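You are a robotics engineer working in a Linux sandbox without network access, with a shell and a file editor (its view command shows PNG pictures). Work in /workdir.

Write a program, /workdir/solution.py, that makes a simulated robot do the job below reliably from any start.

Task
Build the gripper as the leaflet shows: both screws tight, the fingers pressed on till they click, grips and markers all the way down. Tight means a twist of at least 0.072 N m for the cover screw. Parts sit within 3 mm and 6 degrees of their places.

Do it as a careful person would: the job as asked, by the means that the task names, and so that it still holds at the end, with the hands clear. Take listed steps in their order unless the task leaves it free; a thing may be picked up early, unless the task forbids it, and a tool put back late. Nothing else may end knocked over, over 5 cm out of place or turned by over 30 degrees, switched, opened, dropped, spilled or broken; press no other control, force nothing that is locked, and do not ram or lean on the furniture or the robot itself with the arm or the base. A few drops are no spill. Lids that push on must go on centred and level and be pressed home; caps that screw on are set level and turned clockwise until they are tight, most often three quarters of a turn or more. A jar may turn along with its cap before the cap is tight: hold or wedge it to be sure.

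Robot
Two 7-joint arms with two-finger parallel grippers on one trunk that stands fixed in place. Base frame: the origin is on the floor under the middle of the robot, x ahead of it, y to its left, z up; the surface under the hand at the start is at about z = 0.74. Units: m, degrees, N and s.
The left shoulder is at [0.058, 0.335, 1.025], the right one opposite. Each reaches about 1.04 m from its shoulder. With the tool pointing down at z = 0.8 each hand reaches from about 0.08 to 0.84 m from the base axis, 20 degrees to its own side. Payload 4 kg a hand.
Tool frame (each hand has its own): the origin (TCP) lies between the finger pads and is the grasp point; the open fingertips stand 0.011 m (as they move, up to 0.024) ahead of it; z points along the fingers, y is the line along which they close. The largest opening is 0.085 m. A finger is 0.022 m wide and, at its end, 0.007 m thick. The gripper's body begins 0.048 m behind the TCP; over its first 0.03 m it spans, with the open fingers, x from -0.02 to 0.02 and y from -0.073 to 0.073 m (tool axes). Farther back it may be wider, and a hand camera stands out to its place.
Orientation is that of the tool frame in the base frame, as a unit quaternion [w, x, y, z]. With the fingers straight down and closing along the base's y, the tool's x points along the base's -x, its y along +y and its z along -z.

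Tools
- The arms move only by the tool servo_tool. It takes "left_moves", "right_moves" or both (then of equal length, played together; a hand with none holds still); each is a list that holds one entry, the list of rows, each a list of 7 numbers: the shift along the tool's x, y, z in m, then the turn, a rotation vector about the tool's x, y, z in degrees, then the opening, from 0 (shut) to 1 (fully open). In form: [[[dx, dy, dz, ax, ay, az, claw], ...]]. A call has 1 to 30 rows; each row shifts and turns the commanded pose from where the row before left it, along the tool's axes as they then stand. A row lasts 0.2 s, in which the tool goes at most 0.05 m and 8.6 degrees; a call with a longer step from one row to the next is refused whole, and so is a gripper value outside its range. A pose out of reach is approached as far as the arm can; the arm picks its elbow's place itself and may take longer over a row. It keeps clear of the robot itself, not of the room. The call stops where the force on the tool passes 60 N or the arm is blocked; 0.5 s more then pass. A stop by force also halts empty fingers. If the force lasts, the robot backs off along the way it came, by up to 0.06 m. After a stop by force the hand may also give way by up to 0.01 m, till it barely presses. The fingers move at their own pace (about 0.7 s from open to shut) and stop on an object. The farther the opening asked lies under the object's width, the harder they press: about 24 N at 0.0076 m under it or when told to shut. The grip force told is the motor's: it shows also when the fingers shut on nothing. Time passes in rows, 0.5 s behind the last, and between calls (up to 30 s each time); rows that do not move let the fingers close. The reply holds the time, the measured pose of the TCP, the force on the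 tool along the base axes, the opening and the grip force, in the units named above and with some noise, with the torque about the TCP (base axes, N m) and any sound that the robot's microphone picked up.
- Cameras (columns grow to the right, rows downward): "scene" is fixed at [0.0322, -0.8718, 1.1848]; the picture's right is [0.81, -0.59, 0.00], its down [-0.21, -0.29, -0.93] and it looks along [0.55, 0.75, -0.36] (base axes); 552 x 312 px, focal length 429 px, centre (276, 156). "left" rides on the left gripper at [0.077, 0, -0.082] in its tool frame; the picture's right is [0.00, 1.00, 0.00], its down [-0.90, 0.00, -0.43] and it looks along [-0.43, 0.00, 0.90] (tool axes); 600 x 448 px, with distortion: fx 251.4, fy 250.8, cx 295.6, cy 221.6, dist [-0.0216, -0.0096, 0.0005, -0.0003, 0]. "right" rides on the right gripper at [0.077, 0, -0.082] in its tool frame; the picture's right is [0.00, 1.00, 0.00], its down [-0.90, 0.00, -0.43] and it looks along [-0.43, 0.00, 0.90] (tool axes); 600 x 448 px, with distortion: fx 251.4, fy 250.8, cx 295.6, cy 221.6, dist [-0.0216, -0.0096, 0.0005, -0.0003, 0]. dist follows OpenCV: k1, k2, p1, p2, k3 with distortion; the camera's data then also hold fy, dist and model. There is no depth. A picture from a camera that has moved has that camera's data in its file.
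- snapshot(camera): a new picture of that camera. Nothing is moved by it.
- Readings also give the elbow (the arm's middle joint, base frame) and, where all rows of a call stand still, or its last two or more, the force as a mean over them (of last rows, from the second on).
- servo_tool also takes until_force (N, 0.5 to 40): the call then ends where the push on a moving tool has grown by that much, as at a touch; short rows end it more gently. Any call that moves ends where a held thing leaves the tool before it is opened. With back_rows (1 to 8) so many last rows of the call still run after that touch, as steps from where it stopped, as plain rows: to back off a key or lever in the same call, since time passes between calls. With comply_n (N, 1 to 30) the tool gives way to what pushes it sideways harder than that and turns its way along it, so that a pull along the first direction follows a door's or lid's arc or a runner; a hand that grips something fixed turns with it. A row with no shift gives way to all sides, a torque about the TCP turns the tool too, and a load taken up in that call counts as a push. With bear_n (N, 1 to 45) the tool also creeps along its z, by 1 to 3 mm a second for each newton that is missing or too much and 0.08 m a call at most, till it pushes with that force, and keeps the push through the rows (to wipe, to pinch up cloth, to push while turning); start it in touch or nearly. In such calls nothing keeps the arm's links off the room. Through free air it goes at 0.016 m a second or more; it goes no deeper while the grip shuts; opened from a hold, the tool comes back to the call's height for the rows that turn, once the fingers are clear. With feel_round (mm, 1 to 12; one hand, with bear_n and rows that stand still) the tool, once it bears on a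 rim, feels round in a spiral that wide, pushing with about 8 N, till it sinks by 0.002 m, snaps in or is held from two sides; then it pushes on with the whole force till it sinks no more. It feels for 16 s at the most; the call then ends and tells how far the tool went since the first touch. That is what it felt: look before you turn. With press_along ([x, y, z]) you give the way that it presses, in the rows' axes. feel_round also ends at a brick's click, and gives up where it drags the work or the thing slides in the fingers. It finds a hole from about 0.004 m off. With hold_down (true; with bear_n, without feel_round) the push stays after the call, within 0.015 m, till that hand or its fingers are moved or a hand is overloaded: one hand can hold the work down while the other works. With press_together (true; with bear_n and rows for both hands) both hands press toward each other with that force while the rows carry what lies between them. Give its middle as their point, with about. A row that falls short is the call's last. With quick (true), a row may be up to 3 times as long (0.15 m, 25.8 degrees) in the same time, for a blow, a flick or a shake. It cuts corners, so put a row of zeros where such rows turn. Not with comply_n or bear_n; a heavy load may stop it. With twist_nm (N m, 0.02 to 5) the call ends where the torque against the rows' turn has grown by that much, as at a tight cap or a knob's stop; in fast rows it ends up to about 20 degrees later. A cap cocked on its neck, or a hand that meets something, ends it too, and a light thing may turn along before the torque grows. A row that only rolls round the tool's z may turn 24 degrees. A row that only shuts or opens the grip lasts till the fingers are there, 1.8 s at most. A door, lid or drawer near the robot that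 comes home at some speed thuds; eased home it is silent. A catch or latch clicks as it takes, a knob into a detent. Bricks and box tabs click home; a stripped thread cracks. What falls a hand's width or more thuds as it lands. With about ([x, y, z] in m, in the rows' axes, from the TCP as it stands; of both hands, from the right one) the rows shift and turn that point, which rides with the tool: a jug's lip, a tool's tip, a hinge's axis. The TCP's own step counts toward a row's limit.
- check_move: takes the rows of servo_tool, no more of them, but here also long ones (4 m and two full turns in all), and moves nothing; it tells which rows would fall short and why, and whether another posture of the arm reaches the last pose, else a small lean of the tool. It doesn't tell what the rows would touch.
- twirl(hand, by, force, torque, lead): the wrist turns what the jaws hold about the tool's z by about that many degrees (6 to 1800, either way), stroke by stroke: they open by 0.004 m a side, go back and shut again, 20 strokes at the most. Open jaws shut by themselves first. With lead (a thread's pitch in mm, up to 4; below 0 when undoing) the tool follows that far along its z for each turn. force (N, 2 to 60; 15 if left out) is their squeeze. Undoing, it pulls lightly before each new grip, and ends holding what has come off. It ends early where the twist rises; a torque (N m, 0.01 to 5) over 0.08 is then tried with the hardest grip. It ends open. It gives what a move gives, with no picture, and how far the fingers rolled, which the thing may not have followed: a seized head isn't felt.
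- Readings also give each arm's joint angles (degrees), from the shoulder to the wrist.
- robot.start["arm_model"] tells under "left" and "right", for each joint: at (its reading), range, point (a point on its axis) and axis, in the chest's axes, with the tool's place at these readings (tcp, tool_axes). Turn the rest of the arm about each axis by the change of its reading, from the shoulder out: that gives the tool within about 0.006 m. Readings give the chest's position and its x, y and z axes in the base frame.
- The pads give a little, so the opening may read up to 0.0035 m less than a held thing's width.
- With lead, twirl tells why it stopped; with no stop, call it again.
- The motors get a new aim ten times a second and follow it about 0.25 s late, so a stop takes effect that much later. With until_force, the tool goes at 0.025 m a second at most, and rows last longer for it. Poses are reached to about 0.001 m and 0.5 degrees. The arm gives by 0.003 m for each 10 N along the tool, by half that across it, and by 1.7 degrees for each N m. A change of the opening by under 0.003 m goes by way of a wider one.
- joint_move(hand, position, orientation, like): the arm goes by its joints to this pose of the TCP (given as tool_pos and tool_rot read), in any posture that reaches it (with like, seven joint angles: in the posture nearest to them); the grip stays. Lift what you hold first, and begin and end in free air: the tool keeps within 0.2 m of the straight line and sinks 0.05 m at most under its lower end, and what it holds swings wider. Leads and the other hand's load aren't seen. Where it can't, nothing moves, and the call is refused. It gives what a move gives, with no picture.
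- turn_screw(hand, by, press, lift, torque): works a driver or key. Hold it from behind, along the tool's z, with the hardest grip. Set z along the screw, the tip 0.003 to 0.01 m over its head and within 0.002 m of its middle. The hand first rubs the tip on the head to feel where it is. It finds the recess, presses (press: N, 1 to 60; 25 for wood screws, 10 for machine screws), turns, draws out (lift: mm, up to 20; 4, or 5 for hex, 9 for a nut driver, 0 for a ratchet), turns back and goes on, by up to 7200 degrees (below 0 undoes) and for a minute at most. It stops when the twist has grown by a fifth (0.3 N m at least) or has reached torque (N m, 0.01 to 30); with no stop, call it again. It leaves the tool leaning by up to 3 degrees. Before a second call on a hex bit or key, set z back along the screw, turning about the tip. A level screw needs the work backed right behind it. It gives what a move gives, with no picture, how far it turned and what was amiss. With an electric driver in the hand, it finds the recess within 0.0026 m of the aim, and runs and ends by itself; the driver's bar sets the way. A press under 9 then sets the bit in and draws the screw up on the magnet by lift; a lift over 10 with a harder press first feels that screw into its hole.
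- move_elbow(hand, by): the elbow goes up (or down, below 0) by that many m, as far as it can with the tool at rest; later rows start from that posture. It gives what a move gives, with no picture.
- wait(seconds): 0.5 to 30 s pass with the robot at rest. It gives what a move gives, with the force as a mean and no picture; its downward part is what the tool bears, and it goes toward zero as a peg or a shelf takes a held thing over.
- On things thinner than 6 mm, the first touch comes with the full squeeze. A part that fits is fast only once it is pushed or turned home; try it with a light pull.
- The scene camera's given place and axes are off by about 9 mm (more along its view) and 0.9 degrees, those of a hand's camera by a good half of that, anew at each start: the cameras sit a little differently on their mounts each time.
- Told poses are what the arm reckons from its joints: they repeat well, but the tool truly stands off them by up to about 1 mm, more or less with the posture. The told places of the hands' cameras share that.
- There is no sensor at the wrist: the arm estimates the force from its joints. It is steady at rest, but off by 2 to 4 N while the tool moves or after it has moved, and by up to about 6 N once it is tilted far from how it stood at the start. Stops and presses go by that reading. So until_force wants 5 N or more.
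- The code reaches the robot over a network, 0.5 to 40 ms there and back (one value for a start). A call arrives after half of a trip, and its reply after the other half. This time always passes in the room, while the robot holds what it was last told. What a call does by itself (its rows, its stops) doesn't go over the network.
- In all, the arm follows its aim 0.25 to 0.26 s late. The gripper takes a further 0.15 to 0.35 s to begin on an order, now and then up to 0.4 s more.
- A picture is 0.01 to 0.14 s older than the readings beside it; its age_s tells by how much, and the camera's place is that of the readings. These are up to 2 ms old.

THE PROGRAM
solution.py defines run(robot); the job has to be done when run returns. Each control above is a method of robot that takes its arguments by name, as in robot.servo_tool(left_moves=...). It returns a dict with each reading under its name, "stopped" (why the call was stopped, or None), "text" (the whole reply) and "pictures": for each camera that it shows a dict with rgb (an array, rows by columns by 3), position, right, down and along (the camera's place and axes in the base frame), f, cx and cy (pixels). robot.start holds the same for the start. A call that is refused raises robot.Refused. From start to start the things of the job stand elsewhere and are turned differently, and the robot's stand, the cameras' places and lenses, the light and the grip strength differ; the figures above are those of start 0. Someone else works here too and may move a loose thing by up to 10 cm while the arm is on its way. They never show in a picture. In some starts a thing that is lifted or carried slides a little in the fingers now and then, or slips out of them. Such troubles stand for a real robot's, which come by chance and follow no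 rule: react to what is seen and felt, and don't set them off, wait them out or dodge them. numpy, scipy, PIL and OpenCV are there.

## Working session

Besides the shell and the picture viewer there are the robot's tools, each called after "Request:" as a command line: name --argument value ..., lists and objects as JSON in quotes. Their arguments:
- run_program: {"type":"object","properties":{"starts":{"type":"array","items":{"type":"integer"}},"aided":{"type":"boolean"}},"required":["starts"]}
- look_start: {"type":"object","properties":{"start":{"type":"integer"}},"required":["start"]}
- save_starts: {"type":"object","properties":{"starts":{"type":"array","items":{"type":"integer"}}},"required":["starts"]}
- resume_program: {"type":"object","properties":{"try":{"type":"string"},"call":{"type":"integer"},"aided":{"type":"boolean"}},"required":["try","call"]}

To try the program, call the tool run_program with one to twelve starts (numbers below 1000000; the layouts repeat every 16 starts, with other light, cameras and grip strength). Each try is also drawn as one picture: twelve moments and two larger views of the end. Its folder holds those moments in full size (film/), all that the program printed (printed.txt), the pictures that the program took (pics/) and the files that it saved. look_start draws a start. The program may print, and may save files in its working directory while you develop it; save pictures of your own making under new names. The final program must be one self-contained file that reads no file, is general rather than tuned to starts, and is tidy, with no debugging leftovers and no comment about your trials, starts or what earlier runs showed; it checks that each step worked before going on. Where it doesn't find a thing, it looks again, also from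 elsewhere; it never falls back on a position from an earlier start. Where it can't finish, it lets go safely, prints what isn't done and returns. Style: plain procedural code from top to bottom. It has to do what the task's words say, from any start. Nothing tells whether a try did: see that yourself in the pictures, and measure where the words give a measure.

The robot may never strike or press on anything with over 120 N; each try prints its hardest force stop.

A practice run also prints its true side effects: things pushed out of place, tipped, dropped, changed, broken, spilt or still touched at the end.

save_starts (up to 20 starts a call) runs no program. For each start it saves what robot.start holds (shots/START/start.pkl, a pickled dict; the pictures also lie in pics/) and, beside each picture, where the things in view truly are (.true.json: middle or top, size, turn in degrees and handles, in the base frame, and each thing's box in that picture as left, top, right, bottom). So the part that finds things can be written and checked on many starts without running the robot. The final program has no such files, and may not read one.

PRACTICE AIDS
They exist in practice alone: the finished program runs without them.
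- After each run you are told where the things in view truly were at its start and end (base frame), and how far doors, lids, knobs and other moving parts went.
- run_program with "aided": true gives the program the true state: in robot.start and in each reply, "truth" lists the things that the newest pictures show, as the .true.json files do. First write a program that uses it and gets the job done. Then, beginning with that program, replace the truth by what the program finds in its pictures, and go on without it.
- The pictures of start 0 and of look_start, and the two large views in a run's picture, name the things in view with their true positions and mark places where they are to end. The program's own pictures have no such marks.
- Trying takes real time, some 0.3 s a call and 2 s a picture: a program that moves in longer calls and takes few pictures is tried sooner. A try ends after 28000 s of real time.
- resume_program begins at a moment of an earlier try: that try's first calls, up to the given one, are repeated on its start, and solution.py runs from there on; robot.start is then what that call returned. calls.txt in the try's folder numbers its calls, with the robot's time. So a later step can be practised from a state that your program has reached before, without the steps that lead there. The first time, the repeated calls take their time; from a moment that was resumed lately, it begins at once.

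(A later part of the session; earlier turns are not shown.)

```bash
cd /workdir; cat src/a_geom.py src/b_motion.py src/c_shapes.py
```

```text
"""Builds the data gripper of the leaflet, guided by the two hand cameras."""
import functools
import itertools

import cv2
import numpy as np
from scipy import ndimage, spatial
from scipy.spatial.transform import Rotation

MM = 0.001
HANDS = ("left", "right")
FULL_WIDTH = 0.0853
TOOTH = 4.712 * MM
UP = np.array([0.0, 0.0, 1.0])
BENCH = np.array([[0.24, -0.62], [1.0, 0.52]])
CELL = 0.004
world = {}


class Trouble(Exception):
    """A step did not work; the caller may try it again."""


# ---------------------------------------------------------------- poses

def pose(rot=None, at=(0, 0, 0)):
    T = np.eye(4)
    T[:3, :3] = np.eye(3) if rot is None else rot
    T[:3, 3] = at
    return T


def shift(x=0.0, y=0.0, z=0.0):
    return pose(None, (x, y, z))


def turn(axis, degrees):
    return twist(np.r_[0, 0, 0, np.eye(3)["xyz".index(axis)] * np.radians(degrees)])


def twist(d):
    return pose(cv2.Rodrigues(np.asarray(d[3:], float))[0], d[:3])


def untwist(T):
    return np.r_[T[:3, 3], Rotation.from_matrix(T[:3, :3]).as_rotvec()]


def inv(T):
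    return pose(T[:3, :3].T, -T[:3, :3].T @ T[:3, 3])


def moved(T, points):
    return np.asarray(points) @ T[:3, :3].T + T[:3, 3]


def squared(axes):
    """The rotation matrix nearest to three rounded axes."""
    return Rotation.from_matrix(np.array(axes).T).as_matrix()


def told_camera(picture):
    return pose(squared([picture["right"], picture["down"], picture["along"]]), picture["position"])


def angle(A, B):
    """Degrees between the orientations of two poses."""
    return np.degrees(np.arccos(np.clip((np.sum(A[:3, :3] * B[:3, :3]) - 1) / 2, -1, 1)))


def lean(A, B=np.eye(4)):
    """Degrees between the z axes of two poses."""
    return np.degrees(np.arccos(np.clip(A[:3, 2] @ B[:3, 2], -1, 1)))


def heading(T):
    return np.degrees(np.arctan2(T[1, 0], T[0, 0]))


def norm(v):
    return np.linalg.norm(v, axis=-1)


def unit(v):
    return v / (norm(v)[..., None] + 1e-12)


DOWN = turn("y", 180)


def tool_down(at, yaw=0.0, tilt=0.0):
    """Fingers down at a point. At yaw 0 the camera is on the robot's side; tilt points the fingers away from it."""
    return shift(*at) @ turn("z", yaw) @ turn("y", -tilt) @ DOWN


# ---------------------------------------------------------------- the arms

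def setup(robot):
    start = robot.start
    chest = pose(np.array(start["chest axes"]).T, start["chest position"])
    world.update(robot=robot, reading=start, arm={}, aim={}, claw={}, told_mount={}, mount={}, held={},
                 shapes=make_shapes(), things=[], built=[], last_seen={}, doubts=[], snaps=0, table=0.739)
    world["shapes"]["shell"] = world["shapes"]["housing"]
    for hand in HANDS:
        told = start["arm_model"][hand]
        tcp = chest @ pose(squared(told["tool_axes"]), told["tcp"])
        world["arm"][hand] = dict(at=np.array(told["at"]), range=np.array(told["range"]), tcp=tcp,
                                  point=moved(chest, told["point"]), axis=unit(told["axis"] @ chest[:3, :3].T))
        world["told_mount"][hand] = world["mount"][hand] = inv(tcp) @ told_camera(start["pictures"][hand])
        world["aim"][hand], world["claw"][hand], world["held"][hand] = tool(hand), 1.0, None


def act(control, **args):
    try:
        world["reading"] = getattr(world["robot"], control)(**args)
    except world["robot"].Refused as refusal:
        raise Trouble("the robot refused a call: " + str(refusal))
    world["snaps"] += any(line.startswith("heard") and "snap" in line for line in world["reading"]["text"].split("\n"))
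    return world["reading"]


def tool(hand):
    w, x, y, z = world["reading"][hand + "_tool_rot"]
    return pose(Rotation.from_quat([x, y, z, w]).as_matrix(), world["reading"][hand + "_tool_pos"])


def joints(hand):
    return np.array(world["reading"][hand + "_joint angles"], float)


def width(hand):
    return world["reading"][hand + "_gripper_width"]


def shoulder(hand):
    return world["arm"][hand]["point"][1]


def other(hand):
    return HANDS[1 - HANDS.index(hand)]


def forward(hand, q):
    """The tool's pose at these joint angles, and the joints' axes and points."""
    arm, T, axes, points = world["arm"][hand], np.eye(4), [], []
    for point, axis, change in zip(arm["point"], arm["axis"], np.radians(q - arm["at"])):
        axes.append(T[:3, :3] @ axis)
        points.append(T[:3, :3] @ point + T[:3, 3])
        rot = cv2.Rodrigues(axis * change)[0]
        T = T @ pose(rot, point - rot @ point)
    return T @ arm["tcp"], np.array(axes), np.array(points)


def follow(hand, q, path):
    """Predicts the joint angles at the end of a path, and rates how awkward it is (inf: out of reach)."""
    low, high = world["arm"][hand]["range"].T
    awkward = 0.0
    for goal in path + path[-1:] * 2:
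        T, axes, points = forward(hand, q)
        jacobian = np.r_[np.cross(axes, T[:3, 3] - points).T, axes.T]
        error = np.r_[goal[:3, 3] - T[:3, 3], cv2.Rodrigues(goal[:3, :3] @ T[:3, :3].T)[0].ravel()]
        for _ in range(2):
            step = np.degrees(jacobian.T @ np.linalg.solve(jacobian @ jacobian.T + 1e-4 * np.eye(6), error))
            free = (q + step > low) & (q + step < high)
            if free.all():
                break
            jacobian = jacobian * free
        q = np.clip(q + step, low, high)
        if norm(error[:3]) > 0.08 or q[3] < 8 or abs(q[2]) > 110:
            return q, np.inf
        margin = min((q - low).min(), (high - q).min())
        awkward = max(awkward, max(0, 12 - margin) / 6 + max(0, 36 - q[3]) ** 2 / 100 + max(0, abs(q[2]) - 55) / 20)
    return q, awkward if norm(error[:3]) < 0.003 and norm(error[3:]) < 0.02 else np.inf


def between(A, B, step=0.04, degrees=8.0):
    d = untwist(inv(A) @ B)
    n = int(max(1, np.ceil(norm(d[:3]) / step), np.ceil(np.degrees(norm(d[3:])) / degrees)))
    return [A @ twist(d * k / n) for k in range(1, n + 1)]


def swing(A, B, extra):
    """A straight way from A to B that turns about the vertical, by extra degrees more than it has to."""
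    rot = B[:3, :3] @ A[:3, :3].T
    spin = np.degrees(np.arctan2(rot[1, 0] - rot[0, 1], rot[0, 0] + rot[1, 1]))
    rest = untwist(inv(A) @ turn("z", -spin) @ B) * [0, 0, 0, 1, 1, 1]
    spin += extra
    n = int(max(1, np.ceil(norm(B[:3, 3] - A[:3, 3]) / 0.045), np.ceil((abs(spin) + np.degrees(norm(rest))) / 8.4)))
    return [pose((turn("z", spin * k / n) @ A @ twist(rest * k / n))[:3, :3], A[:3, 3] + (B[:3, 3] - A[:3, 3]) * k / n)
            for k in range(1, n + 1)]


def play(hand, path, opening=None, still=0, **options):
    """Sends a hand along a list of poses, with one opening for all or one for each. Returns why it stopped short, or None."""
    poses = [world["aim"][hand]] + path
    poses += poses[-1:] * still
    claws = np.broadcast_to(world["claw"][hand] if opening is None else np.clip(np.divide(opening, FULL_WIDTH), 0, 1), len(poses) - 1)
    rows = [[*(untwist(inv(A) @ B) * np.repeat([1, 180 / np.pi], 3)).round(9).tolist(), float(claw)]
            for A, B, claw in zip(poses, poses[1:], claws)]
    world["claw"][hand], why = claws[-1], None
    for k in range(0, len(rows), 30):
        reply = act("servo_tool", **{hand + "_moves": [rows[k:k + 30]]}, **options)
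        why = reply["stopped"] or ("out of reach" if "out of reach" in reply["text"] else None)
        world["aim"][hand] = tool(hand) if why or "bear_n" in options else poses[min(k + 30, len(rows))]
        load = world["held"][hand]
        if load and width(hand) < load["wide"] - 0.004:
            world["held"][hand], world["last_seen"][load["kind"]] = None, tool(hand) @ load["in_hand"]
            raise Trouble("the " + load["kind"] + " slipped out of the fingers")
        if why:
            break
    return why


def trust_reading(hand, share, turning=True):
    """Moves the remembered aim by a share of the way to where the tool is read to be."""
    off = untwist(inv(world["aim"][hand]) @ tool(hand))
    if norm(off[:3]) > 2 * MM or np.degrees(norm(off[3:])) > 1:
        share, turning = 1.0, True
    world["aim"][hand] = world["aim"][hand] @ twist(off * share * np.repeat([1, turning], 3))


def move(hand, goal, opening=None, step=0.04, **options):
    return play(hand, between(world["aim"][hand], goal, step), opening, **options)


def settle(hand, goal, within=0.25 * MM):
    """Goes to a pose nearby and corrects what the joints' friction leaves of the way."""
    why = move(hand, goal, step=0.015, still=1)
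    for _ in range(5):
        if why or norm(tool(hand)[:3, 3] - goal[:3, 3]) < within:
            break
        trust_reading(hand, 0.6, turning=False)
        why = move(hand, goal, still=1)
    return why


def raised(T, z):
    return shift(z=max(0.0, z - T[2, 3])) @ T


def brushing(hand, path, mate):
    """Rates how near a hand and its load come on a way to the leaflet, or to the other hand at the pose mate."""
    points, load = hand_shape(width(hand) + 0.01)["corners"][::5], world["held"][hand]
    if load:
        points = np.r_[points, moved(load["in_hand"], shape(load)["corners"][::3])]
    swept, room = np.concatenate([moved(T, points) for T in path[::-2]]), 0.03
    tall = [(shape(thing), thing["pose"], 0.0) for thing in loose("leaflet")]
    for model, T, margin in tall + [(hand_shape(width(other(hand))), mate, 0.01)] * (mate is not None):
        near = moved(inv(T), swept)
        near = near[((near > model["corners"].min(0) - 0.04) & (near < model["corners"].max(0) + 0.04)).all(1)]
        if len(near):
            room = min(room, distance(model["hull"], near).min() - margin)
    return crowding(room, 0.02)


def route(hand, goal, z, mate=None):
    """The cost and the poses of the handiest way up to a height, across, and down to a goal."""
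    start = world["aim"][hand]
    A, B = raised(start, z), raised(goal, z)
    rise = between(start, A) if A[2, 3] > start[2, 3] + MM else []
    sink = between(B, goal) if B[2, 3] > goal[2, 3] + MM else []
    best = np.inf, None
    for extra in (0, 360, -360):
        path = rise + swing(A, B, extra) + sink
        if len(path) / 40 < best[0] and len(path) < len(rise + sink) + 52:
            cost = len(path) / 40 + follow(hand, joints(hand), path)[1]
            if cost < best[0]:
                best = cheapest([best, (cost + brushing(hand, path[len(rise):], mate), path)])
    return best


def raise_elbow(hand, sunk=30):
    """Brings an elbow that has sunk to one side back over the arm."""
    if abs(joints(hand)[2]) > sunk:
        act("move_elbow", hand=hand, by=0.2)
        world["aim"][hand] = tool(hand)


def travel(hand, goal, z, opening=None):
    path = route(hand, goal, z, tool(other(hand)))[1]
    if path is None:
        raise Trouble("the arm cannot get there")
    why = play(hand, path, opening, still=1)
    if why:
        raise Trouble("the arm was stopped on its way: " + why)
    trust_reading(hand, 0.5)


def bearing(hand, at):
    """The direction from a shoulder to a point, in degrees."""
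    return np.degrees(np.arctan2(at[1] - shoulder(hand)[1], at[0] - shoulder(hand)[0]))


def handiest(hand, goals, z):
    """Of several (cost, pose) options, the pose that is cheapest together with the way to it."""
    best = np.inf, None
    for cost, goal in sorted(goals, key=lambda option: option[0]):
        if cost < best[0]:
            best = cheapest([best, (cost + route(hand, goal, z, tool(other(hand)))[0], goal)])
    if best[1] is None:
        raise Trouble("the arm cannot get there")
    return best[1]


def park(hand):
    at = shoulder(hand) * [0, 1.3, 0] + [0.45, 0, 1.02]
    if norm(tool(hand)[:3, 3] - at) > 0.02:
        travel(hand, handiest(hand, [(0.3 * (yaw < 90), tool_down(at, yaw)) for yaw in range(-45, 270, 45)], 1.0), 1.0)
    raise_elbow(hand)

# ---------------------------------------------------------------- shapes: convex solids, given in mm

def rect(x0, x1, y0, y1):
    return np.array([[x0, y0], [x1, y0], [x1, y1], [x0, y1]], float)


def disc(radius, x=0.0, corners=24):
    a = np.arange(corners) * 2 * np.pi / corners
    return np.c_[x + radius * np.cos(a), radius * np.sin(a)]


def ring(outline, z):
    return np.c_[outline, np.full(len(outline), z)] * MM


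def prism(outline, z0, z1, top=None):
    return np.r_[ring(outline, z0), ring(outline if top is None else top, z1)]


def box(x0, x1, y0, y1, z0, z1):
    return prism(rect(x0, x1, y0, y1), z0, z1)


def capped(x0, x1, y0, y1, z0, z1, c):
    """A box whose top edges are chamfered."""
    return [box(x0, x1, y0, y1, z0, z1 - c), prism(rect(x0, x1, y0, y1), z1 - c, z1, rect(x0 + c, x1 - c, y0 + c, y1 - c))]


def around(solids, times=2):
    """The solids, repeated evenly round the z axis."""
    return [moved(turn("z", 360 * k / times), solid) for k in range(times) for solid in solids]


def normal(polygon):
    spokes = polygon - polygon.mean(-2, keepdims=True)
    return unit(np.cross(spokes, np.roll(spokes, -1, -2)).sum(-2) * 1e9)


def planes_of(solid):
    """Outward normals and offsets of a solid's sides, bottom and top."""
    n = len(solid) // 2
    i, j = np.arange(n), (np.arange(n) + 1) % n
    sides, ends = solid[np.c_[i, j, n + j, n + i]], solid.reshape(2, n, 3)
    normals, middles = np.r_[normal(sides), normal(ends)], np.r_[sides.mean(1), ends.mean(1)]
    normals *= np.sign(np.sum(normals * (middles - solid.mean(0)), 1))[:, None]
    return np.c_[normals, np.sum(normals * middles, 1)]


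def hull_of(solids):
    planes = [planes_of(solid) for solid in solids]
    return np.concatenate(planes), np.cumsum([0] + [len(p) for p in planes[:-1]])


def distance(hull, points):
    """About how far the points are outside a hull; below 0 inside."""
    planes, starts = hull
    return np.maximum.reduceat(points @ planes[:, :3].T - planes[:, 3], starts, 1).min(1)


def gap(A, T, B, far=0.03):
    """About the least distance, up to far, between shape B and shape A at pose T in B's axes."""
    least = far
    for points, other_shape in ((moved(T, A["corners"]), B), (moved(inv(T), B["corners"]), A)):
        corners = other_shape["corners"]
        points = points[((points > corners.min(0) - far) & (points < corners.max(0) + far)).all(1)]
        if len(points):
            least = min(least, distance(other_shape["hull"], points).min())
    return least


def hidden(hull, points, eye):
    planes, starts = hull
    rate = (eye - points) @ planes[:, :3].T
    t = (planes[:, 3] - points @ planes[:, :3].T) / np.where(np.abs(rate) < 1e-12, 1e-12, rate)
    enter = np.maximum.reduceat(np.where(rate < 0, t, 0), starts, 1).clip(min=0)
    leave = np.minimum.reduceat(np.where(rate >= 0, t, 1), starts, 1).clip(max=1)
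    return (enter < leave).any(1)


def probes_in(solids, hull):
    """A dozen points spread through a shape's inside, the first of them in its bulk."""
    corners = np.concatenate(solids)
    points = np.stack(np.meshgrid(*np.linspace(corners.min(0), corners.max(0), 21).T), -1).reshape(-1, 3)
    depth = -distance(hull, points)
    chosen = [points[depth.argmax()]]
    points = points[depth >= min(2.5 * MM, 0.4 * depth.max())]
    while len(chosen) < 12:
        chosen.append(points[norm(points[:, None] - chosen).min(1).argmax()])
    return np.array(chosen)


def shape_of(solids, drawings=(), step=1.0):
    """Points along the edges of joined solids and of outlines drawn on them, with what it takes to see them."""
    hull, edges = hull_of(solids), []
    for solid in solids:
        n, faces = len(solid) // 2, planes_of(solid)[:, :3]
        for i in range(n):
            j = (i + 1) % n
            edges += [(solid[i], solid[j], faces[i], faces[n]), (solid[n + i], solid[n + j], faces[i], faces[n + 1]),
                      (solid[i], solid[n + i], faces[i], faces[(i - 1) % n])]
    creases = len(edges)
    for outline in drawings:
        edges += [(a, b, normal(outline), normal(outline)) for a, b in zip(outline, np.roll(outline, -1, 0))]
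    a, b, face, mate = map(np.array, zip(*edges))
    counts = np.maximum(1, np.round(norm(b - a) / (step * MM))).astype(int)
    k = np.repeat(np.arange(len(edges)), counts)
    points = a[k] + (b - a)[k] * np.concatenate([(np.arange(c) + 0.5) / c for c in counts])[:, None]
    along, face, mate, drawn = unit(b - a)[k], face[k], mate[k], k >= creases
    turns = (np.arange(48) + 0.5) * 2 * np.pi / 48
    spokes = face[:, None] * np.cos(turns)[:, None] + np.cross(along, face)[:, None] * np.sin(turns)[:, None]
    inside = np.stack([distance(hull, points + 0.1 * MM * spokes[:, s]) < 1e-9 for s in range(48)], 1)
    share, rounded = inside.mean(1), (np.sum(face * mate, 1) > 0.9) & ~drawn
    keep = np.flatnonzero(drawn | (rounded & (share < 0.55)) | ((np.abs(share - 0.5) > 0.05) & (share < 0.95)))
    keep = np.sort(keep[np.unique(np.round(np.c_[points / MM, np.abs(along)][keep] * 20), axis=0, return_index=True)[1]])
    skin = points + 0.03 * MM * unit((spokes * ~inside[:, :, None]).sum(1))
    return dict(solids=solids, hull=hull, corners=np.concatenate(solids), points=points[keep], along=along[keep],
                skin=skin[keep], face=face[keep], mate=mate[keep], rounded=rounded[keep], probes=probes_in(solids, hull))


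def only(shape, keep):
    return dict(shape, **{key: shape[key][keep] for key in ("points", "along", "skin", "face", "mate", "rounded")})


def merged(pieces):
    """One shape made of several (shape, pose) pieces."""
    solids = [moved(T, solid) for shape, T in pieces for solid in shape["solids"]]
    whole = dict(solids=solids, hull=hull_of(solids), corners=np.concatenate(solids), probes=pieces[0][0]["probes"])
    whole["rounded"] = np.concatenate([shape["rounded"] for shape, _ in pieces])
    for key in ("points", "skin", "along", "face", "mate"):
        whole[key] = np.concatenate([shape[key] @ T[:3, :3].T + T[:3, 3] * (key in ("points", "skin")) for shape, T in pieces])
    return whole


def make_shapes():
    """Every part stands on z = 0. A rack's origin is under its post, a finger's in its socket."""
    holes = lambda radius, z: around([ring(disc(radius, 60), z)])
    cog = prism(np.array([[8, -1.6], [11.8, -0.45], [11.8, 0.45], [8, 1.6]]), 0.5, 8.6)
    tooth = np.array([[-1.84, -12.5], [1.84, -12.5], [0.63, -9.2], [-0.63, -9.2]])
    page = turn("y", -60)
    rod = lambda x0, x1, r0, r1: moved(shift(z=0.0105) @ turn("y", 94), prism(disc(r0, corners=16), x0, x1, disc(r1, corners=16)))
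    return dict(
        leaflet=dict(shape_of([prism(np.array([[0, 0], [195, 0], [153, 265]]), -210, 210)[:, [0, 2, 1]]],
                              [moved(page, ring(rect(22.5, 78.5, -195, -57.5), 0.1))], 4),
                     probes=moved(page, ring([(v, u) for v in (32, 69) for u in (-126, -66, -186, -96, -156)], 0))),
        screwdriver=dict(shape_of([rod(-101, -58, 13, 15.5), rod(-58, -9, 15.5, 10.5), rod(-9, 101, 3, 3)], step=2),
                         probes=ring([(x, y) for x in (-55, -15, -93, -35, -75) for y in (-5, 5)], 14)),
        block=shape_of([box(-40, 40, -15.75, 15.75, 0.5, 14.5)], step=1.5),
        housing=shape_of([box(-71, 71, -29, 29, 0.5, 7.8)] + around([
            box(20.6, 71, -29, 29, 7.8, 42.1), box(45.2, 71, -29, 29, 42.1, 52.5), box(21.5, 45.2, 19.3, 29, 42.1, 52.5),
            box(21.5, 45.2, -29, -19.3, 42.1, 52.5), box(-12.3, 12.3, 11.6, 13, 7.8, 14)]), holes(2.6, 52.5), 1.5),
        cover=shape_of([box(-16.1, 16.1, -6.5, 6.5, 0.5, 7.8)] + around([
            box(-71, 71, 6.5, 29, 0.5, 7.8), box(48.1, 71, -6.5, 6.5, 0.5, 7.8)]), holes(2.7, 7.8), 1.5),
        servo=shape_of([box(-20, 20, -11, 11, 0.5, 32.1), prism(disc(4.9), 32.1, 33.8), prism(disc(3), 33.8, 43),
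                        prism(disc(3), 43, 44, disc(2))]),
        pinion=shape_of([prism(disc(8.6, corners=28), 0.5, 9.9)] + around([moved(turn("z", 90), cog)], 14),
                        [ring(disc(3), 9.9)]),
        rack=shape_of([box(-7.7, 63.7, -18.9, -12.5, 0.5, 9.8), box(-7.7, 8, -12.5, 7.2, 0.5, 9.8),
                       *capped(-6, 6, -6, 6, 9.8, 19.4, 1), *capped(-4.55, 4.55, -4.55, 4.55, 19.4, 33.5, 1.2),
                       *[prism(tooth + [10.14 + k * TOOTH / MM, 0], 0.5, 9.8) for k in range(12)]]),
        screw=shape_of([prism(disc(2), 0.3, 15.7), prism(disc(4.3), 15.7, 19.3), prism(disc(4.3), 19.3, 20, disc(3.6))]),
        finger=shape_of([box(-8.55, 8.55, -8.5, 8.5, 0, 13.7), prism(rect(-8.55, 8.55, -8.5, 8.5), 13.7, 36, rect(-4, 8.55, -8.5, 8.5)),
                         *capped(-1.8, 6.26, -6, 6, 36, 54, 1.2), box(-30, -8.55, -7, 7, 9.2, 13.6),
                         box(-24.6, -17.6, -3.5, 3.5, 13.6, 22)]),
        grip=shape_of(capped(-8, 8, -10, 10, 0, 23.9, 2)),
        marker=shape_of([box(-9, 9, -9, 9, 0, 18.1)], [ring(rect(-7.16, 7.16, -7.16, 7.16), 18.1),
                        ring(rect(-5.17, -2.97, -5.17, 5.17), 18.1), ring(rect(-1.09, 5.17, -5.17, 5.17), 18.1)]))


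# ---------------------------------------------------------------- the robot's own hand, in the tool frame

def fingertip(opening):
    """How far the fingertips stand ahead of the TCP."""
    return np.sqrt(0.0575 ** 2 - (opening / 2 - 0.0057) ** 2) - 0.033


def link(half_width, y0, z0, y1, z1, radius):
    """A flat bar between two pivots of the fingers' linkage."""
    ahead = unit(np.array([y1 - y0, z1 - z0])) * radius
    aside = ahead[::-1] * [1, -1]
    outline = np.array([[y0, z0] - ahead - aside, [y1, z1] + ahead - aside, [y1, z1] + ahead + aside, [y0, z0] - ahead + aside])
    return prism(outline, -half_width, half_width)[:, [2, 0, 1]]


def hand_solids(opening, grown=0.0):
    """Both pads first, then the rest of the fingers, the body and the camera."""
    y, tip, g = opening / 2 / MM, fingertip(opening) / MM, grown
    crank = np.arcsin((y - 5.7) / 57.5) - np.arcsin(37 / 57.5)
    elbow = 30.6 + 31.5 * np.cos(crank) + 3.8 * np.sin(crank), -83.5 - 31.5 * np.sin(crank) - 3.8 * np.cos(crank)
    pad = box(-11 - g, 11 + g, y - g, y + 7.5 + g, tip - 37.5, tip + g)
    back = prism(rect(-8 - g, 8 + g, y + 1, y + 15 + g), tip - 46, tip - 9 + g, rect(-7.5 - g, 7.5 + g, y + 1, y + 12 + g))
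    linkage = [link(13.5 + g, y + 7.5, tip - 44.5, y + 25.5, tip - 51, 6.5 + g), link(13.5 + g, y + 25.5, tip - 51, *elbow, 6 + g),
               link(19.5 + g, 13.2, -77.5, y + 7.5, tip - 44.5, 6 + g)]
    return around([pad]) + around([back] + linkage) + [box(-30 - g, 30 + g, -40, 40, -140, -57 + g), box(-62, 40, -45, 45, -220, -100)]


def hand_shape(opening):
    """The hand with its camera and wrist, for keeping clear of things."""
    return outside_of_hand(round(min(opening, FULL_WIDTH) / MM * 2) / 2 * MM)


@functools.lru_cache(None)
def outside_of_hand(opening):
    solids, points = hand_solids(opening) + [box(30, 102, -24, 24, -135, -70), box(-48, 48, -48, 48, -340, -220)], []
    for solid in solids:
        low, high = solid[:4], solid[4:]
        for a, b in ((low, high), (low, np.roll(low, 1, 0)), (high, np.roll(high, 1, 0)), (high, np.roll(high, 2, 0))):
            steps = np.linspace(0, 1, int(norm(b - a).max() / (0.005 if len(points) < 8 else 0.016)) + 2)
            points.append((a + (b - a) * steps[:, None, None]).reshape(-1, 3))
    return dict(solids=solids, hull=hull_of(solids), corners=np.unique(np.round(np.concatenate(points), 6), axis=0))


def pads_shape(opening):
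    """The two pads as the hand's own camera sees them: dark faces, cut corners and a light strip on the side."""
    y, tip = opening / 2 / MM, fingertip(opening) / MM
    outline = np.array([[10.9, -37.4], [10.9, -3.4], [7.5, 0], [-7.5, 0], [-10.9, -3.4], [-10.9, -37.4]]) + [0, tip]
    pad = prism(outline, y + 0.15, y + 6.83)[:, [0, 2, 1]]
    strip = ring(rect(y + 1.57, y + 6.83, tip - 37.4, tip - 3.4), 10.9)[:, [2, 0, 1]]
    shape = shape_of([pad, pad * [1, -1, 1]], [strip, strip * [1, -1, 1]], step=0.7)
    return only(shape, (shape["points"][:, 0] < 10.8 * MM) | (np.abs(shape["points"][:, 1]) > (y + 0.2) * MM))
```

```bash
cd /workdir; cat src/d_vision.py src/e_find.py
```

```text
# ---------------------------------------------------------------- seeing

def look(hand):
    picture = dict(world["robot"].snapshot(camera=hand)["pictures"][hand])
    picture.update(hand=hand, opening=width(hand), load=world["held"][hand], tool=told_camera(picture) @ inv(world["told_mount"][hand]))
    return picture


def camera(picture):
    return picture["tool"] @ world["mount"][picture["hand"]]


def pixels(picture, seen):
    """Where points, given in the camera's axes, fall in the picture."""
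    x, y = (seen[..., k] / seen[..., 2].clip(min=0.01) for k in (0, 1))
    k1, k2, p1, p2, k3 = picture.get("dist", [0] * 5)
    r2 = np.minimum(x * x + y * y, 3)
    scale = 1 + k1 * r2 + k2 * r2 ** 2 + k3 * r2 ** 3
    u, v = x * scale + 2 * p1 * x * y + p2 * (r2 + 2 * x * x), y * scale + p1 * (r2 + 2 * y * y) + 2 * p2 * x * y
    return np.stack([picture["f"] * u + picture["cx"], picture.get("fy", picture["f"]) * v + picture["cy"]], -1) - 0.5


def project(picture, points):
    return pixels(picture, moved(inv(camera(picture)), points))


def rays(picture, uv):
    """The lines of sight of these pixels, in the camera's axes."""
    lens = np.array([[picture["f"], 0, picture["cx"]], [0, picture.get("fy", picture["f"]), picture["cy"]], [0, 0, 1]])
    xy = cv2.undistortPoints(np.reshape(uv, (-1, 1, 2)) + 0.5, lens, np.array(picture.get("dist", [0.0] * 5)))[:, 0]
    return np.c_[xy, np.ones(len(xy))]


def on_level(picture, uv, z):
    """The points at height z that these pixels show."""
    C = camera(picture)
    sight = rays(picture, uv) @ C[:3, :3].T
    return C[:3, 3] + sight * ((z - C[2, 3]) / sight[:, 2].clip(max=-0.05))[:, None]


def in_frame(picture, uv, border=4):
    return ((uv > border) & (uv < np.array(picture["rgb"].shape[1::-1]) - 1 - border)).all(-1)


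def smooth(picture):
    if "smooth" not in picture:
        picture["smooth"] = cv2.GaussianBlur(picture["rgb"].astype(np.float32), (0, 0), 0.6)
    return picture["smooth"]


def sample(image, uv):
    uv = uv.astype(np.float32)
    return cv2.remap(image, uv[..., 0], uv[..., 1], cv2.INTER_CUBIC, borderMode=cv2.BORDER_REPLICATE)


def own_hand(picture):
    """The hand as something that hides the view: its hull and pose."""
    if "hull" not in picture:
        picture["hull"] = hull_of(hand_solids(picture["opening"], grown=0.8)[:-1])
    return picture["hull"], picture["tool"]


def edges_in_view(picture, shape, T, screens=()):
    """Indices of the shape's edge points that the picture shows. Screens are (hull, pose) pairs that may hide them."""
    C = camera(picture)
    eye = moved(inv(T), C[:3, 3])
    sight = eye - shape["points"]
    outline = (np.sum(sight * shape["face"], 1) > 0) != (np.sum(sight * shape["mate"], 1) > 0)
    k = np.flatnonzero((outline | ~shape["rounded"]) & in_frame(picture, project(picture, moved(T, shape["points"]))))
    for hull, S in [(shape["hull"], T), *screens]:
        if len(k):
            k = k[~hidden(hull, moved(inv(S) @ T, shape["skin"][k]), moved(inv(S), C[:3, 3]))]
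    return k


def edge_offsets(picture, uv, across, reach):
    """For each point, how far across its edge the picture's nearest clear edge lies, and how strong that is."""
    s = np.arange(-reach - 1.5, reach + 1.51, 0.25)
    line = uv[:, None] + across[:, None] * s[:, None]
    profile = sum(sample(smooth(picture), line + across[:, None, ::-1] * [k, -k]) for k in (-1, 0, 1)) / 3
    slope, s = norm(profile[:, 4:] - profile[:, :-4]) / (profile[:, 2:-2].mean(2) / 255 + 0.25), s[2:-2]
    peak = (slope[:, 2:-2] >= slope[:, 1:-3]) & (slope[:, 2:-2] >= slope[:, 3:-1])
    merit = peak * np.sqrt(slope[:, 2:-2]) * np.exp(-0.5 * (s[2:-2] / (0.7 * reach)) ** 2)
    k, row = merit.argmax(1) + 2, np.arange(len(uv))
    a, b, c = slope[row, k - 2], slope[row, k], slope[row, k + 2]
    return s[k] + np.clip(0.25 * (a - c) / np.minimum(a - 2 * b + c, -1e-6), -0.25, 0.25), b * (merit.max(1) > 0)


def evidence(picture, shape, T, k, reach):
    """What the picture says about a small motion of the shape in its own axes: normal equations and edge support.

    Bright areas bloom into their darker neighbours; how far they do is fitted along with the motion."""
    if len(k) < 4:
        return np.zeros((6, 6)), np.zeros(6), np.zeros(0)
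    M, points = inv(camera(picture)) @ T, shape["points"][k]
    uv = pixels(picture, moved(M, points))
    rates = np.stack([pixels(picture, moved(M, points + 1e-5 * axis)) - uv for axis in np.eye(3)], 1) / 1e-5
    along = np.sum(rates * shape["along"][k][:, :, None], 1)
    across = unit(along)[:, ::-1] * [1, -1]
    offset, strength = edge_offsets(picture, uv, across, reach)
    gain = np.sum(rates * across[:, None], 2)
    sides = sample(smooth(picture), uv[:, None] + across[:, None] * (offset[:, None] + [-2, 2])[..., None]).mean(2).clip(min=1)
    bloom = np.c_[np.diff(sides) / sides.sum(1, keepdims=True), np.diff(np.clip((sides - 205) / 40, 0, 1))]
    jacobian = np.c_[gain, np.cross(points, gain), bloom]
    clear = np.clip((strength - 5) / 15, 0, 1)
    weight = clear * np.clip(norm(along) * MM / 2, 0, 1) / (1 + (offset / (0.3 * reach)) ** 2) / 0.6 ** 2
    H, b = jacobian.T @ (jacobian * weight[:, None]), jacobian.T @ (weight * offset)
    share = H[:6, 6:] @ np.linalg.inv(H[6:, 6:] + np.eye(2))
    return H[:6, :6] - share @ H[6:, :6], b[:6] - share @ b[6:], clear * (np.abs(offset) < 0.8)


def adjoint(T):
    """Takes a small motion from a pose's own axes into those that the pose is given in."""
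    rot, A = T[:3, :3], np.zeros((6, 6))
    A[:3, :3] = A[3:, 3:] = rot
    A[:3, 3:] = np.cross(T[:3, 3], rot.T).T
    return A


def belief(mm, degrees, axes=np.eye(4)):
    """The information matrix of a pose that is known to within so many mm and degrees along given axes."""
    A = adjoint(inv(axes))
    return A.T @ np.diag(1 / np.r_[np.broadcast_to(mm, 3) * MM, np.radians(np.broadcast_to(degrees, 3))] ** 2) @ A


def loosened(H, b, slack):
    """Normal equations after allowing for an error that all their measurements share."""
    gain = np.eye(6) - H @ np.linalg.inv(H + slack)
    return gain @ H, gain @ b


def fit(shape, T, views, expected, sureness, reaches=(3, 2, 1.5, 1.2)):
    """Fits a shape's pose to (picture, screens) views and an expected pose. Returns it and the share of edges found."""
    for n, reach in enumerate(reaches):
        if n % 2 == 0:
            shown = [edges_in_view(picture, shape, T, screens) for picture, screens in views]
        H, b, support = sureness.copy(), sureness @ untwist(inv(T) @ expected), []
        for (picture, _), k in zip(views, shown):
            more_H, more_b, found = evidence(picture, shape, T, k, reach)
            more_H, more_b = loosened(more_H, more_b, belief(0.12, 0.2))
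            H, b, support = H + more_H, b + more_b, [*support, *found]
        T = T @ twist(np.linalg.solve(H, b))
    return T, np.sum(support) / (len(support) + 5)


def edge_maps(picture):
    """For eight directions, how clearly an edge runs across that direction at or beside each pixel."""
    if "edges" not in picture:
        image = smooth(picture)
        du, dv = (cv2.Sobel(image, cv2.CV_32F, k, 1 - k) / 8 / (image.mean(2, keepdims=True) / 255 + 0.25) for k in (1, 0))
        slopes = np.array([norm(du * np.cos(a) + dv * np.sin(a)) for a in np.arange(8, dtype=np.float32) * np.pi / 8])
        clear = np.clip(slopes - 1.3 * np.roll(slopes, 4, 0) - 2, 0, None)
        picture["edges"] = np.array([cv2.GaussianBlur(cv2.dilate(c / (c + 12), np.ones((3, 3))), (0, 0), 0.8) for c in clear])
    return picture["edges"]


def slide(picture, shape, T, screens, span):
    """Slides a shape's edges over the picture, by up to span pixels. Returns the best match and its shift in pixels."""
    k = edges_in_view(picture, shape, T, screens)
    if len(k) < 8:
        return 0.0, np.zeros(2)
    k = k[::1 + len(k) // 150]
    uv = project(picture, moved(T, shape["points"][k]))
    along = project(picture, moved(T, shape["points"][k] + 1e-4 * shape["along"][k])) - uv
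    direction = np.round(np.arctan2(along[:, 0], -along[:, 1]) * 8 / np.pi).astype(int) % 8
    maps, steps = edge_maps(picture), np.arange(-span, span + 1)
    u, v = (np.clip(np.round(uv[:, [n]]).astype(int) + steps, 0, maps.shape[2 - n] - 1) for n in (0, 1))
    match = maps[direction[:, None, None], v[:, :, None], u[:, None, :]].sum(0) / (len(k) + 5)
    return match.max(), steps[list(np.unravel_index(match.argmax(), match.shape))][::-1]


def calibrate(hand, pictures):
    """Finds where a hand's camera really sits, from its open pads in the mean of several pictures."""
    told = world["mount"][hand] = world["told_mount"][hand]
    mean = {key: pictures[0][key] for key in ("f", "fy", "cx", "cy", "dist", "hand") if key in pictures[0]}
    mean.update(rgb=np.mean([picture["rgb"] for picture in pictures], 0), tool=np.eye(4))
    opening = pictures[0]["opening"]
    pads, linkage, sight = pads_shape(opening), hull_of(hand_solids(opening, 0.5)[2:-1]), moved(inv(told), [0, 0, 0])
    results = []
    for depth in np.arange(-12, 13, 3) * MM:
        T = shift(*told[:3, :3] @ unit(sight) * depth)
        step = slide(mean, pads, T, [(linkage, T)], 28)[1]
        T = shift(*told[:3, :2] @ step * (sight[2] + depth) / mean["f"]) @ T
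        for reaches in ((4, 3, 2), (2, 1.5, 1.2, 1.2)):
            T, support = fit(pads, T, [(mean, [(linkage, T)])], np.eye(4), belief(6, 0.35, told), reaches)
        results.append((support, T))
    support, T = max(results, key=lambda result: result[0])
    if support < 0.55:
        raise Trouble("the " + hand + " camera does not show the fingers clearly")
    world["mount"][hand] = inv(T) @ told
    return support

# ---------------------------------------------------------------- finding things on the table

# hue from and to, saturation from and to, brightness (as a share of the ground's) from and to
COLOURS = dict(dark=(0, 360, 0, 0.35, 0, 0.62), pale=(0, 360, 0, 0.26, 0.36, 9), blue=(205, 232, 0.45, 1, 0, 9),
               purple=(240, 310, 0.18, 1, 0, 9), orange=(12, 34, 0.5, 1, 0, 9), brass=(34, 70, 0.42, 1, 0, 9),
               wood=(25, 46, 0.28, 0.6, 0.6, 9), red=(-25, 14, 0.3, 1, 0, 9))
UNSEEN = -1

# how many there are, in how many ways round each looks the same, and its colours; the largest come first
KINDS = dict(leaflet=(1, 1, "blue"), housing=(1, 2, "dark"), cover=(1, 2, "blue"), screwdriver=(1, 1, "dark red"),
             block=(1, 2, "wood"), servo=(1, 2, "purple pale"), finger=(2, 1, "orange"), pinion=(1, 14, "brass dark"),
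             grip=(2, 2, "dark"), rack=(2, 1, "pale"), marker=(2, 4, "pale dark"), screw=(2, 12, "pale dark"))


def shape(thing):
    return world["shapes"][thing["kind"]]


def housing():
    return next(thing for thing in world["things"] if thing["kind"] == "housing")


def middle(thing):
    corners = shape(thing)["corners"]
    return moved(thing["pose"], (corners.min(0) + corners.max(0)) / 2)


def apart(things, *but):
    return [thing for thing in things if not any(thing is one for one in but)]


def screens(picture, spot, *but):
    """What can hide a spot in a picture: the hand, what it holds, and the things near by."""
    found = [own_hand(picture)]
    if picture["load"] and apart([picture["load"]], *but):
        found.append((shape(picture["load"])["hull"], picture["tool"] @ picture["load"]["in_hand"]))
    return found + [(shape(thing)["hull"], thing["pose"]) for thing in apart(world["things"], *but)
                    if norm(middle(thing) - spot) < 0.07 + np.abs(shape(thing)["corners"]).max()]


def dot(radius):
    return cv2.getStructuringElement(cv2.MORPH_ELLIPSE, (2 * radius + 1, 2 * radius + 1))


def covered(picture, hull, T):
    """The pixels in which a hull hides what lies beyond it."""
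    rows, columns = picture["rgb"].shape[:2]
    uv = np.stack(np.meshgrid(np.arange(1.5, columns, 4), np.arange(1.5, rows, 4)), -1)
    M = inv(T) @ camera(picture)
    mask = hidden(hull, moved(M, rays(picture, uv) * 0.3), M[:3, 3]).reshape(uv.shape[:2]).astype(np.uint8)
    return cv2.dilate(cv2.resize(mask, (columns, rows), interpolation=cv2.INTER_NEAREST), dot(5)) > 0


def colour_map(picture):
    """For each pixel: 0 on wide plain ground, UNSEEN behind the hand, else a bit for each of the COLOURS that fits."""
    if "colours" not in picture:
        image, hand = cv2.GaussianBlur(picture["rgb"].astype(np.float32), (0, 0), 1.0), covered(picture, *own_hand(picture))
        du, dv = (cv2.Sobel(image, cv2.CV_32F, k, 1 - k) / 8 for k in (1, 0))
        slope = np.sqrt((du ** 2 + dv ** 2).sum(2)) / (image.mean(2) / 255 + 0.25)
        calm = ((slope < max(5.0, 2.8 * np.median(slope[~hand]))) & ~hand).astype(np.uint8)
        count, patch, stats, _ = cv2.connectedComponentsWithStats(cv2.morphologyEx(calm, cv2.MORPH_OPEN, dot(5)), connectivity=4)
        tint = np.array([np.bincount(patch.ravel(), image[..., k].ravel(), count) for k in range(3)]).T / stats[:, 4:] + 1
        area, light = stats[:, 4] * (np.arange(count) > 0), np.percentile(image[~hand].max(1), 65)
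        hue, strength, _ = cv2.cvtColor(tint[None].astype(np.float32), cv2.COLOR_RGB2HSV)[0].T
        wide = (area > 5000) & (strength < np.where(hue < 60, 0.3, 0.46)) & (tint.max(1) > 0.58 * light)
        ground = wide | (area > 250) & (np.abs(np.log(tint[:, None] / tint[wide])).max(2) < 0.1).any(1)
        hue, strength, bright = cv2.split(cv2.cvtColor(smooth(picture), cv2.COLOR_RGB2HSV))
        bits = np.full(hue.shape, 1 << len(COLOURS), np.int16)
        for k, (h0, h1, s0, s1, b0, b1) in enumerate(COLOURS.values()):
            bits[((hue - h0) % 360 <= h1 - h0) & (strength >= s0) & (strength <= s1) & (bright >= b0 * light) & (bright <= b1 * light)] |= 1 << k
        bits[ground[patch]] = 0
        bits[hand] = UNSEEN
        picture["colours"] = bits
    return picture["colours"]


def silhouette(picture, things):
    blot = np.zeros(picture["rgb"].shape[:2], np.uint8)
    for thing in things:
        view = inv(camera(picture)) @ thing["pose"]
        for solid in shape(thing)["solids"]:
            if np.ptp(solid, axis=0).max() > 0.15:
                solid = np.linspace(solid[:, None], solid, 12).reshape(-1, 3)
            seen = moved(view, solid)
            seen = seen[norm(seen[:, :2]) < 1.7 * seen[:, 2]]
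            if len(seen) > 2:
                cv2.fillConvexPoly(blot, cv2.convexHull(np.round(pixels(picture, seen)).astype(np.int32)), 1)
    return blot


def unexplained(picture):
    """The colour map without the things that are known."""
    return np.where(cv2.dilate(silhouette(picture, world["things"]), dot(3)) > 0, UNSEEN, colour_map(picture))


def standing_free(thing, maps):
    """The share of plain ground in a band round a thing."""
    band = [0]
    for picture, colours in maps:
        blot, size = silhouette(picture, [thing]), int(picture["f"] * 0.01 / norm(camera(picture)[:3, 3] - middle(thing))) + 3
        band += list(colours[(cv2.dilate(blot, dot(size + 4)) > cv2.dilate(blot, dot(size))) & (colours != UNSEEN)] == 0)
    return np.mean(band)


def showing(maps, points, bits):
    """For each point, in how many of the (picture, colour map) pairs it shows one of these colours, and how many show it."""
    yes, seen = np.zeros(len(points)), np.zeros(len(points))
    for picture, colours in maps:
        near = np.flatnonzero(norm(points - camera(picture)[:3, 3]) < 0.5)
        uv = project(picture, points[near])
        inside = in_frame(picture, uv, 1)
        found = colours[tuple(np.round(uv[inside]).astype(int).T[::-1])]
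        seen[near[inside]] += found != UNSEEN
        yes[near[inside]] += (found != UNSEEN) & (found & bits > 0)
    return yes, seen


def table_grid(low, high, z, step=0.002):
    return np.stack(np.meshgrid(np.arange(low[0], high[0], step), np.arange(low[1], high[1], step), [z], indexing="ij"), -1)[:, :, 0]


def best_views(maps, spot, most=4):
    """The pictures that show a spot best."""
    clear = [picture for picture, _ in maps if showing([(picture, colour_map(picture))], spot[None], 0)[1][0]]
    return sorted(clear, key=lambda picture: norm(camera(picture)[:3, 3] - spot))[:most]


def edge_match(pictures, model, T, shifts):
    """How well a shape's edges match the pictures at each of several shifts from a pose."""
    total, count = np.zeros(len(shifts)), 8
    for picture in pictures:
        k = edges_in_view(picture, model, T, [own_hand(picture)])
        points = moved(T, model["points"][k])
        along = project(picture, points + 1e-4 * model["along"][k] @ T[:3, :3].T) - project(picture, points)
        direction = np.round(np.arctan2(along[:, 0], -along[:, 1]) * 8 / np.pi).astype(int) % 8
        maps, uv = edge_maps(picture), np.round(project(picture, points + shifts[:, None])).astype(int)
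        total += maps[direction, uv[..., 1].clip(0, maps.shape[1] - 1), uv[..., 0].clip(0, maps.shape[2] - 1)].sum(1)
        count += len(k)
    return total / count


def guesses(kind, rest, maps, low, high):
    """Poses, with their rating, at which a kind of thing resting in one way fits the pictures' colours and edges."""
    model, (_, turns, colours) = world["shapes"][kind], KINDS[kind]
    bits = [1 << list(COLOURS).index(colour) for colour in colours.split()]
    probes, found = moved(rest, model["probes"]), []
    cells = table_grid(low, high, world["table"] + probes[0, 2]).reshape(-1, 3)
    yes, seen = showing(maps, cells, sum(bits))
    cells = cells[(yes > 0.7 * seen) & (seen >= min(2, (len(maps) + 1) // 2))]
    cells = cells[np.max([showing(maps, cells + step, bits[0])[0] for step in np.r_[np.eye(3), -np.eye(3)] * 0.006], 0) > 0]
    sparse = only(model, slice(None, None, 1 + len(model["points"]) // 220))
    span = 360 / turns if lean(rest) < 1 else 360
    reach = min(0.08, norm((moved(rest, model["corners"]) - probes[0])[:, :2]).max())
    for yaw in np.linspace(0, span, int(np.ceil(np.radians(span) * reach / 0.0035)), endpoint=False):
        spots, misses, spokes = cells, np.zeros(len(cells)), moved(turn("z", yaw), probes - probes[0])
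        for spoke in spokes[1:]:
            yes, seen = showing(maps, spots + spoke, sum(bits))
            misses = misses + 1 - (yes + 0.3) / (seen + 0.5) / 0.95
            spots, misses = spots[misses < 2.6], misses[misses < 2.6]
        tiles = np.unique(np.round(spots / 0.06), axis=0, return_inverse=True)[1].ravel()
        for tile in np.unique(tiles):
            group = spots[tiles == tile]
            T = shift(*group.mean(0)) @ turn("z", yaw) @ shift(*-probes[0]) @ rest
            match = edge_match(best_views(maps, group.mean(0)), sparse, T, group - group.mean(0)) - 0.04 * misses[tiles == tile]
            found.append((match.max(), shift(*group[match.argmax()] - group.mean(0)) @ T))
    return found


def rests_of(kind):
    """The poses in which a thing can rest on the table, upright first."""
    model, rests = world["shapes"][kind], [np.eye(4)]
    corners = model["corners"]
    inner = np.stack(np.meshgrid(*np.linspace(corners.min(0), corners.max(0), 25).T), -1).reshape(-1, 3)
    centre, faces = inner[distance(model["hull"], inner) < 0].mean(0), spatial.ConvexHull(corners).equations
    for face in sorted(faces, key=lambda face: abs(face[1]) - face[:3] @ centre - face[3]):
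        rest = pose(Rotation.align_vectors([-UP], [face[:3]])[0].as_matrix(), -face[3] * UP)
        foot = centre - face[:3] * (face[:3] @ centre + face[3])
        sides = faces[faces[:, :3] @ face[:3] < 0.9999]
        stable = ((sides[:, :3] @ foot + sides[:, 3]) / norm(np.cross(sides[:, :3], face[:3])).clip(min=1e-6)).max() < -0.04 * norm(foot - centre)
        turns = KINDS[kind][1]
        if stable and all(np.degrees(np.arccos(np.clip((rest @ turn("z", 360 * k / turns))[2, :3] @ one[2, :3], -1, 1))) > 16
                          for one in rests for k in range(turns)):
            rests.append(rest)
    return rests


def level(thing, T):
    """The pose that a thing would have if it rested level on the table."""
    rest = thing["rest"]
    at = T @ inv(rest)
    return shift(at[0, 3], at[1, 3], world["table"]) @ turn("z", heading(at)) @ rest


def measure(thing, pictures, start=None, reaches=(3, 2, 1.5, 1.2)):
    """Fits the pose of a thing on the table to pictures; returns the pose and the share of its edges found."""
    T = thing["pose"] if start is None else start
    views = [(picture, screens(picture, T[:3, 3], thing)) for picture in pictures]
    return fit(shape(thing), T, views, level(thing, T), belief([20, 20, 1.2], [1.5, 1.5, 20], inv(thing["rest"])), reaches)


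def find(kind, pictures, low, high, rests=(np.eye(4),)):
    """New things of a kind within a patch of the table, the likeliest first."""
    maps = [(picture, unexplained(picture)) for picture in pictures]
    options = [(match, T, rest) for rest in rests for match, T in guesses(kind, rest, maps, low, high)]
    tried, found = [], []
    for match, T, rest in sorted(options, key=lambda option: -option[0]):
        near = [S for S in tried if norm(T[:3, 3] - S[:3, 3]) < 0.03]
        if len(tried) < 14 and len(near) < 4 and all(norm(T[:3, 3] - S[:3, 3]) > 0.004 or angle(S, T) > 25 for S in near):
            tried.append(T)
            thing = dict(kind=kind, pose=T, rest=rest)
            views = best_views(maps, moved(T, shape(thing)["probes"][0]))
            thing["pose"], support = measure(thing, views)
            free = 1 if kind == "leaflet" else standing_free(thing, [pair for pair in maps if any(pair[0] is one for one in views)])
            thing["rating"] = (match + support) / 2 * min(1, 0.4 + free)
            found.append(thing)
    distinct = []
    for thing in sorted(found, key=lambda thing: -thing["rating"]):
        if all(distance(shape(one)["hull"], moved(inv(one["pose"]) @ thing["pose"], shape(thing)["probes"])).min() > 0.004 for one in distinct):
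            distinct.append(thing)
    return distinct
```

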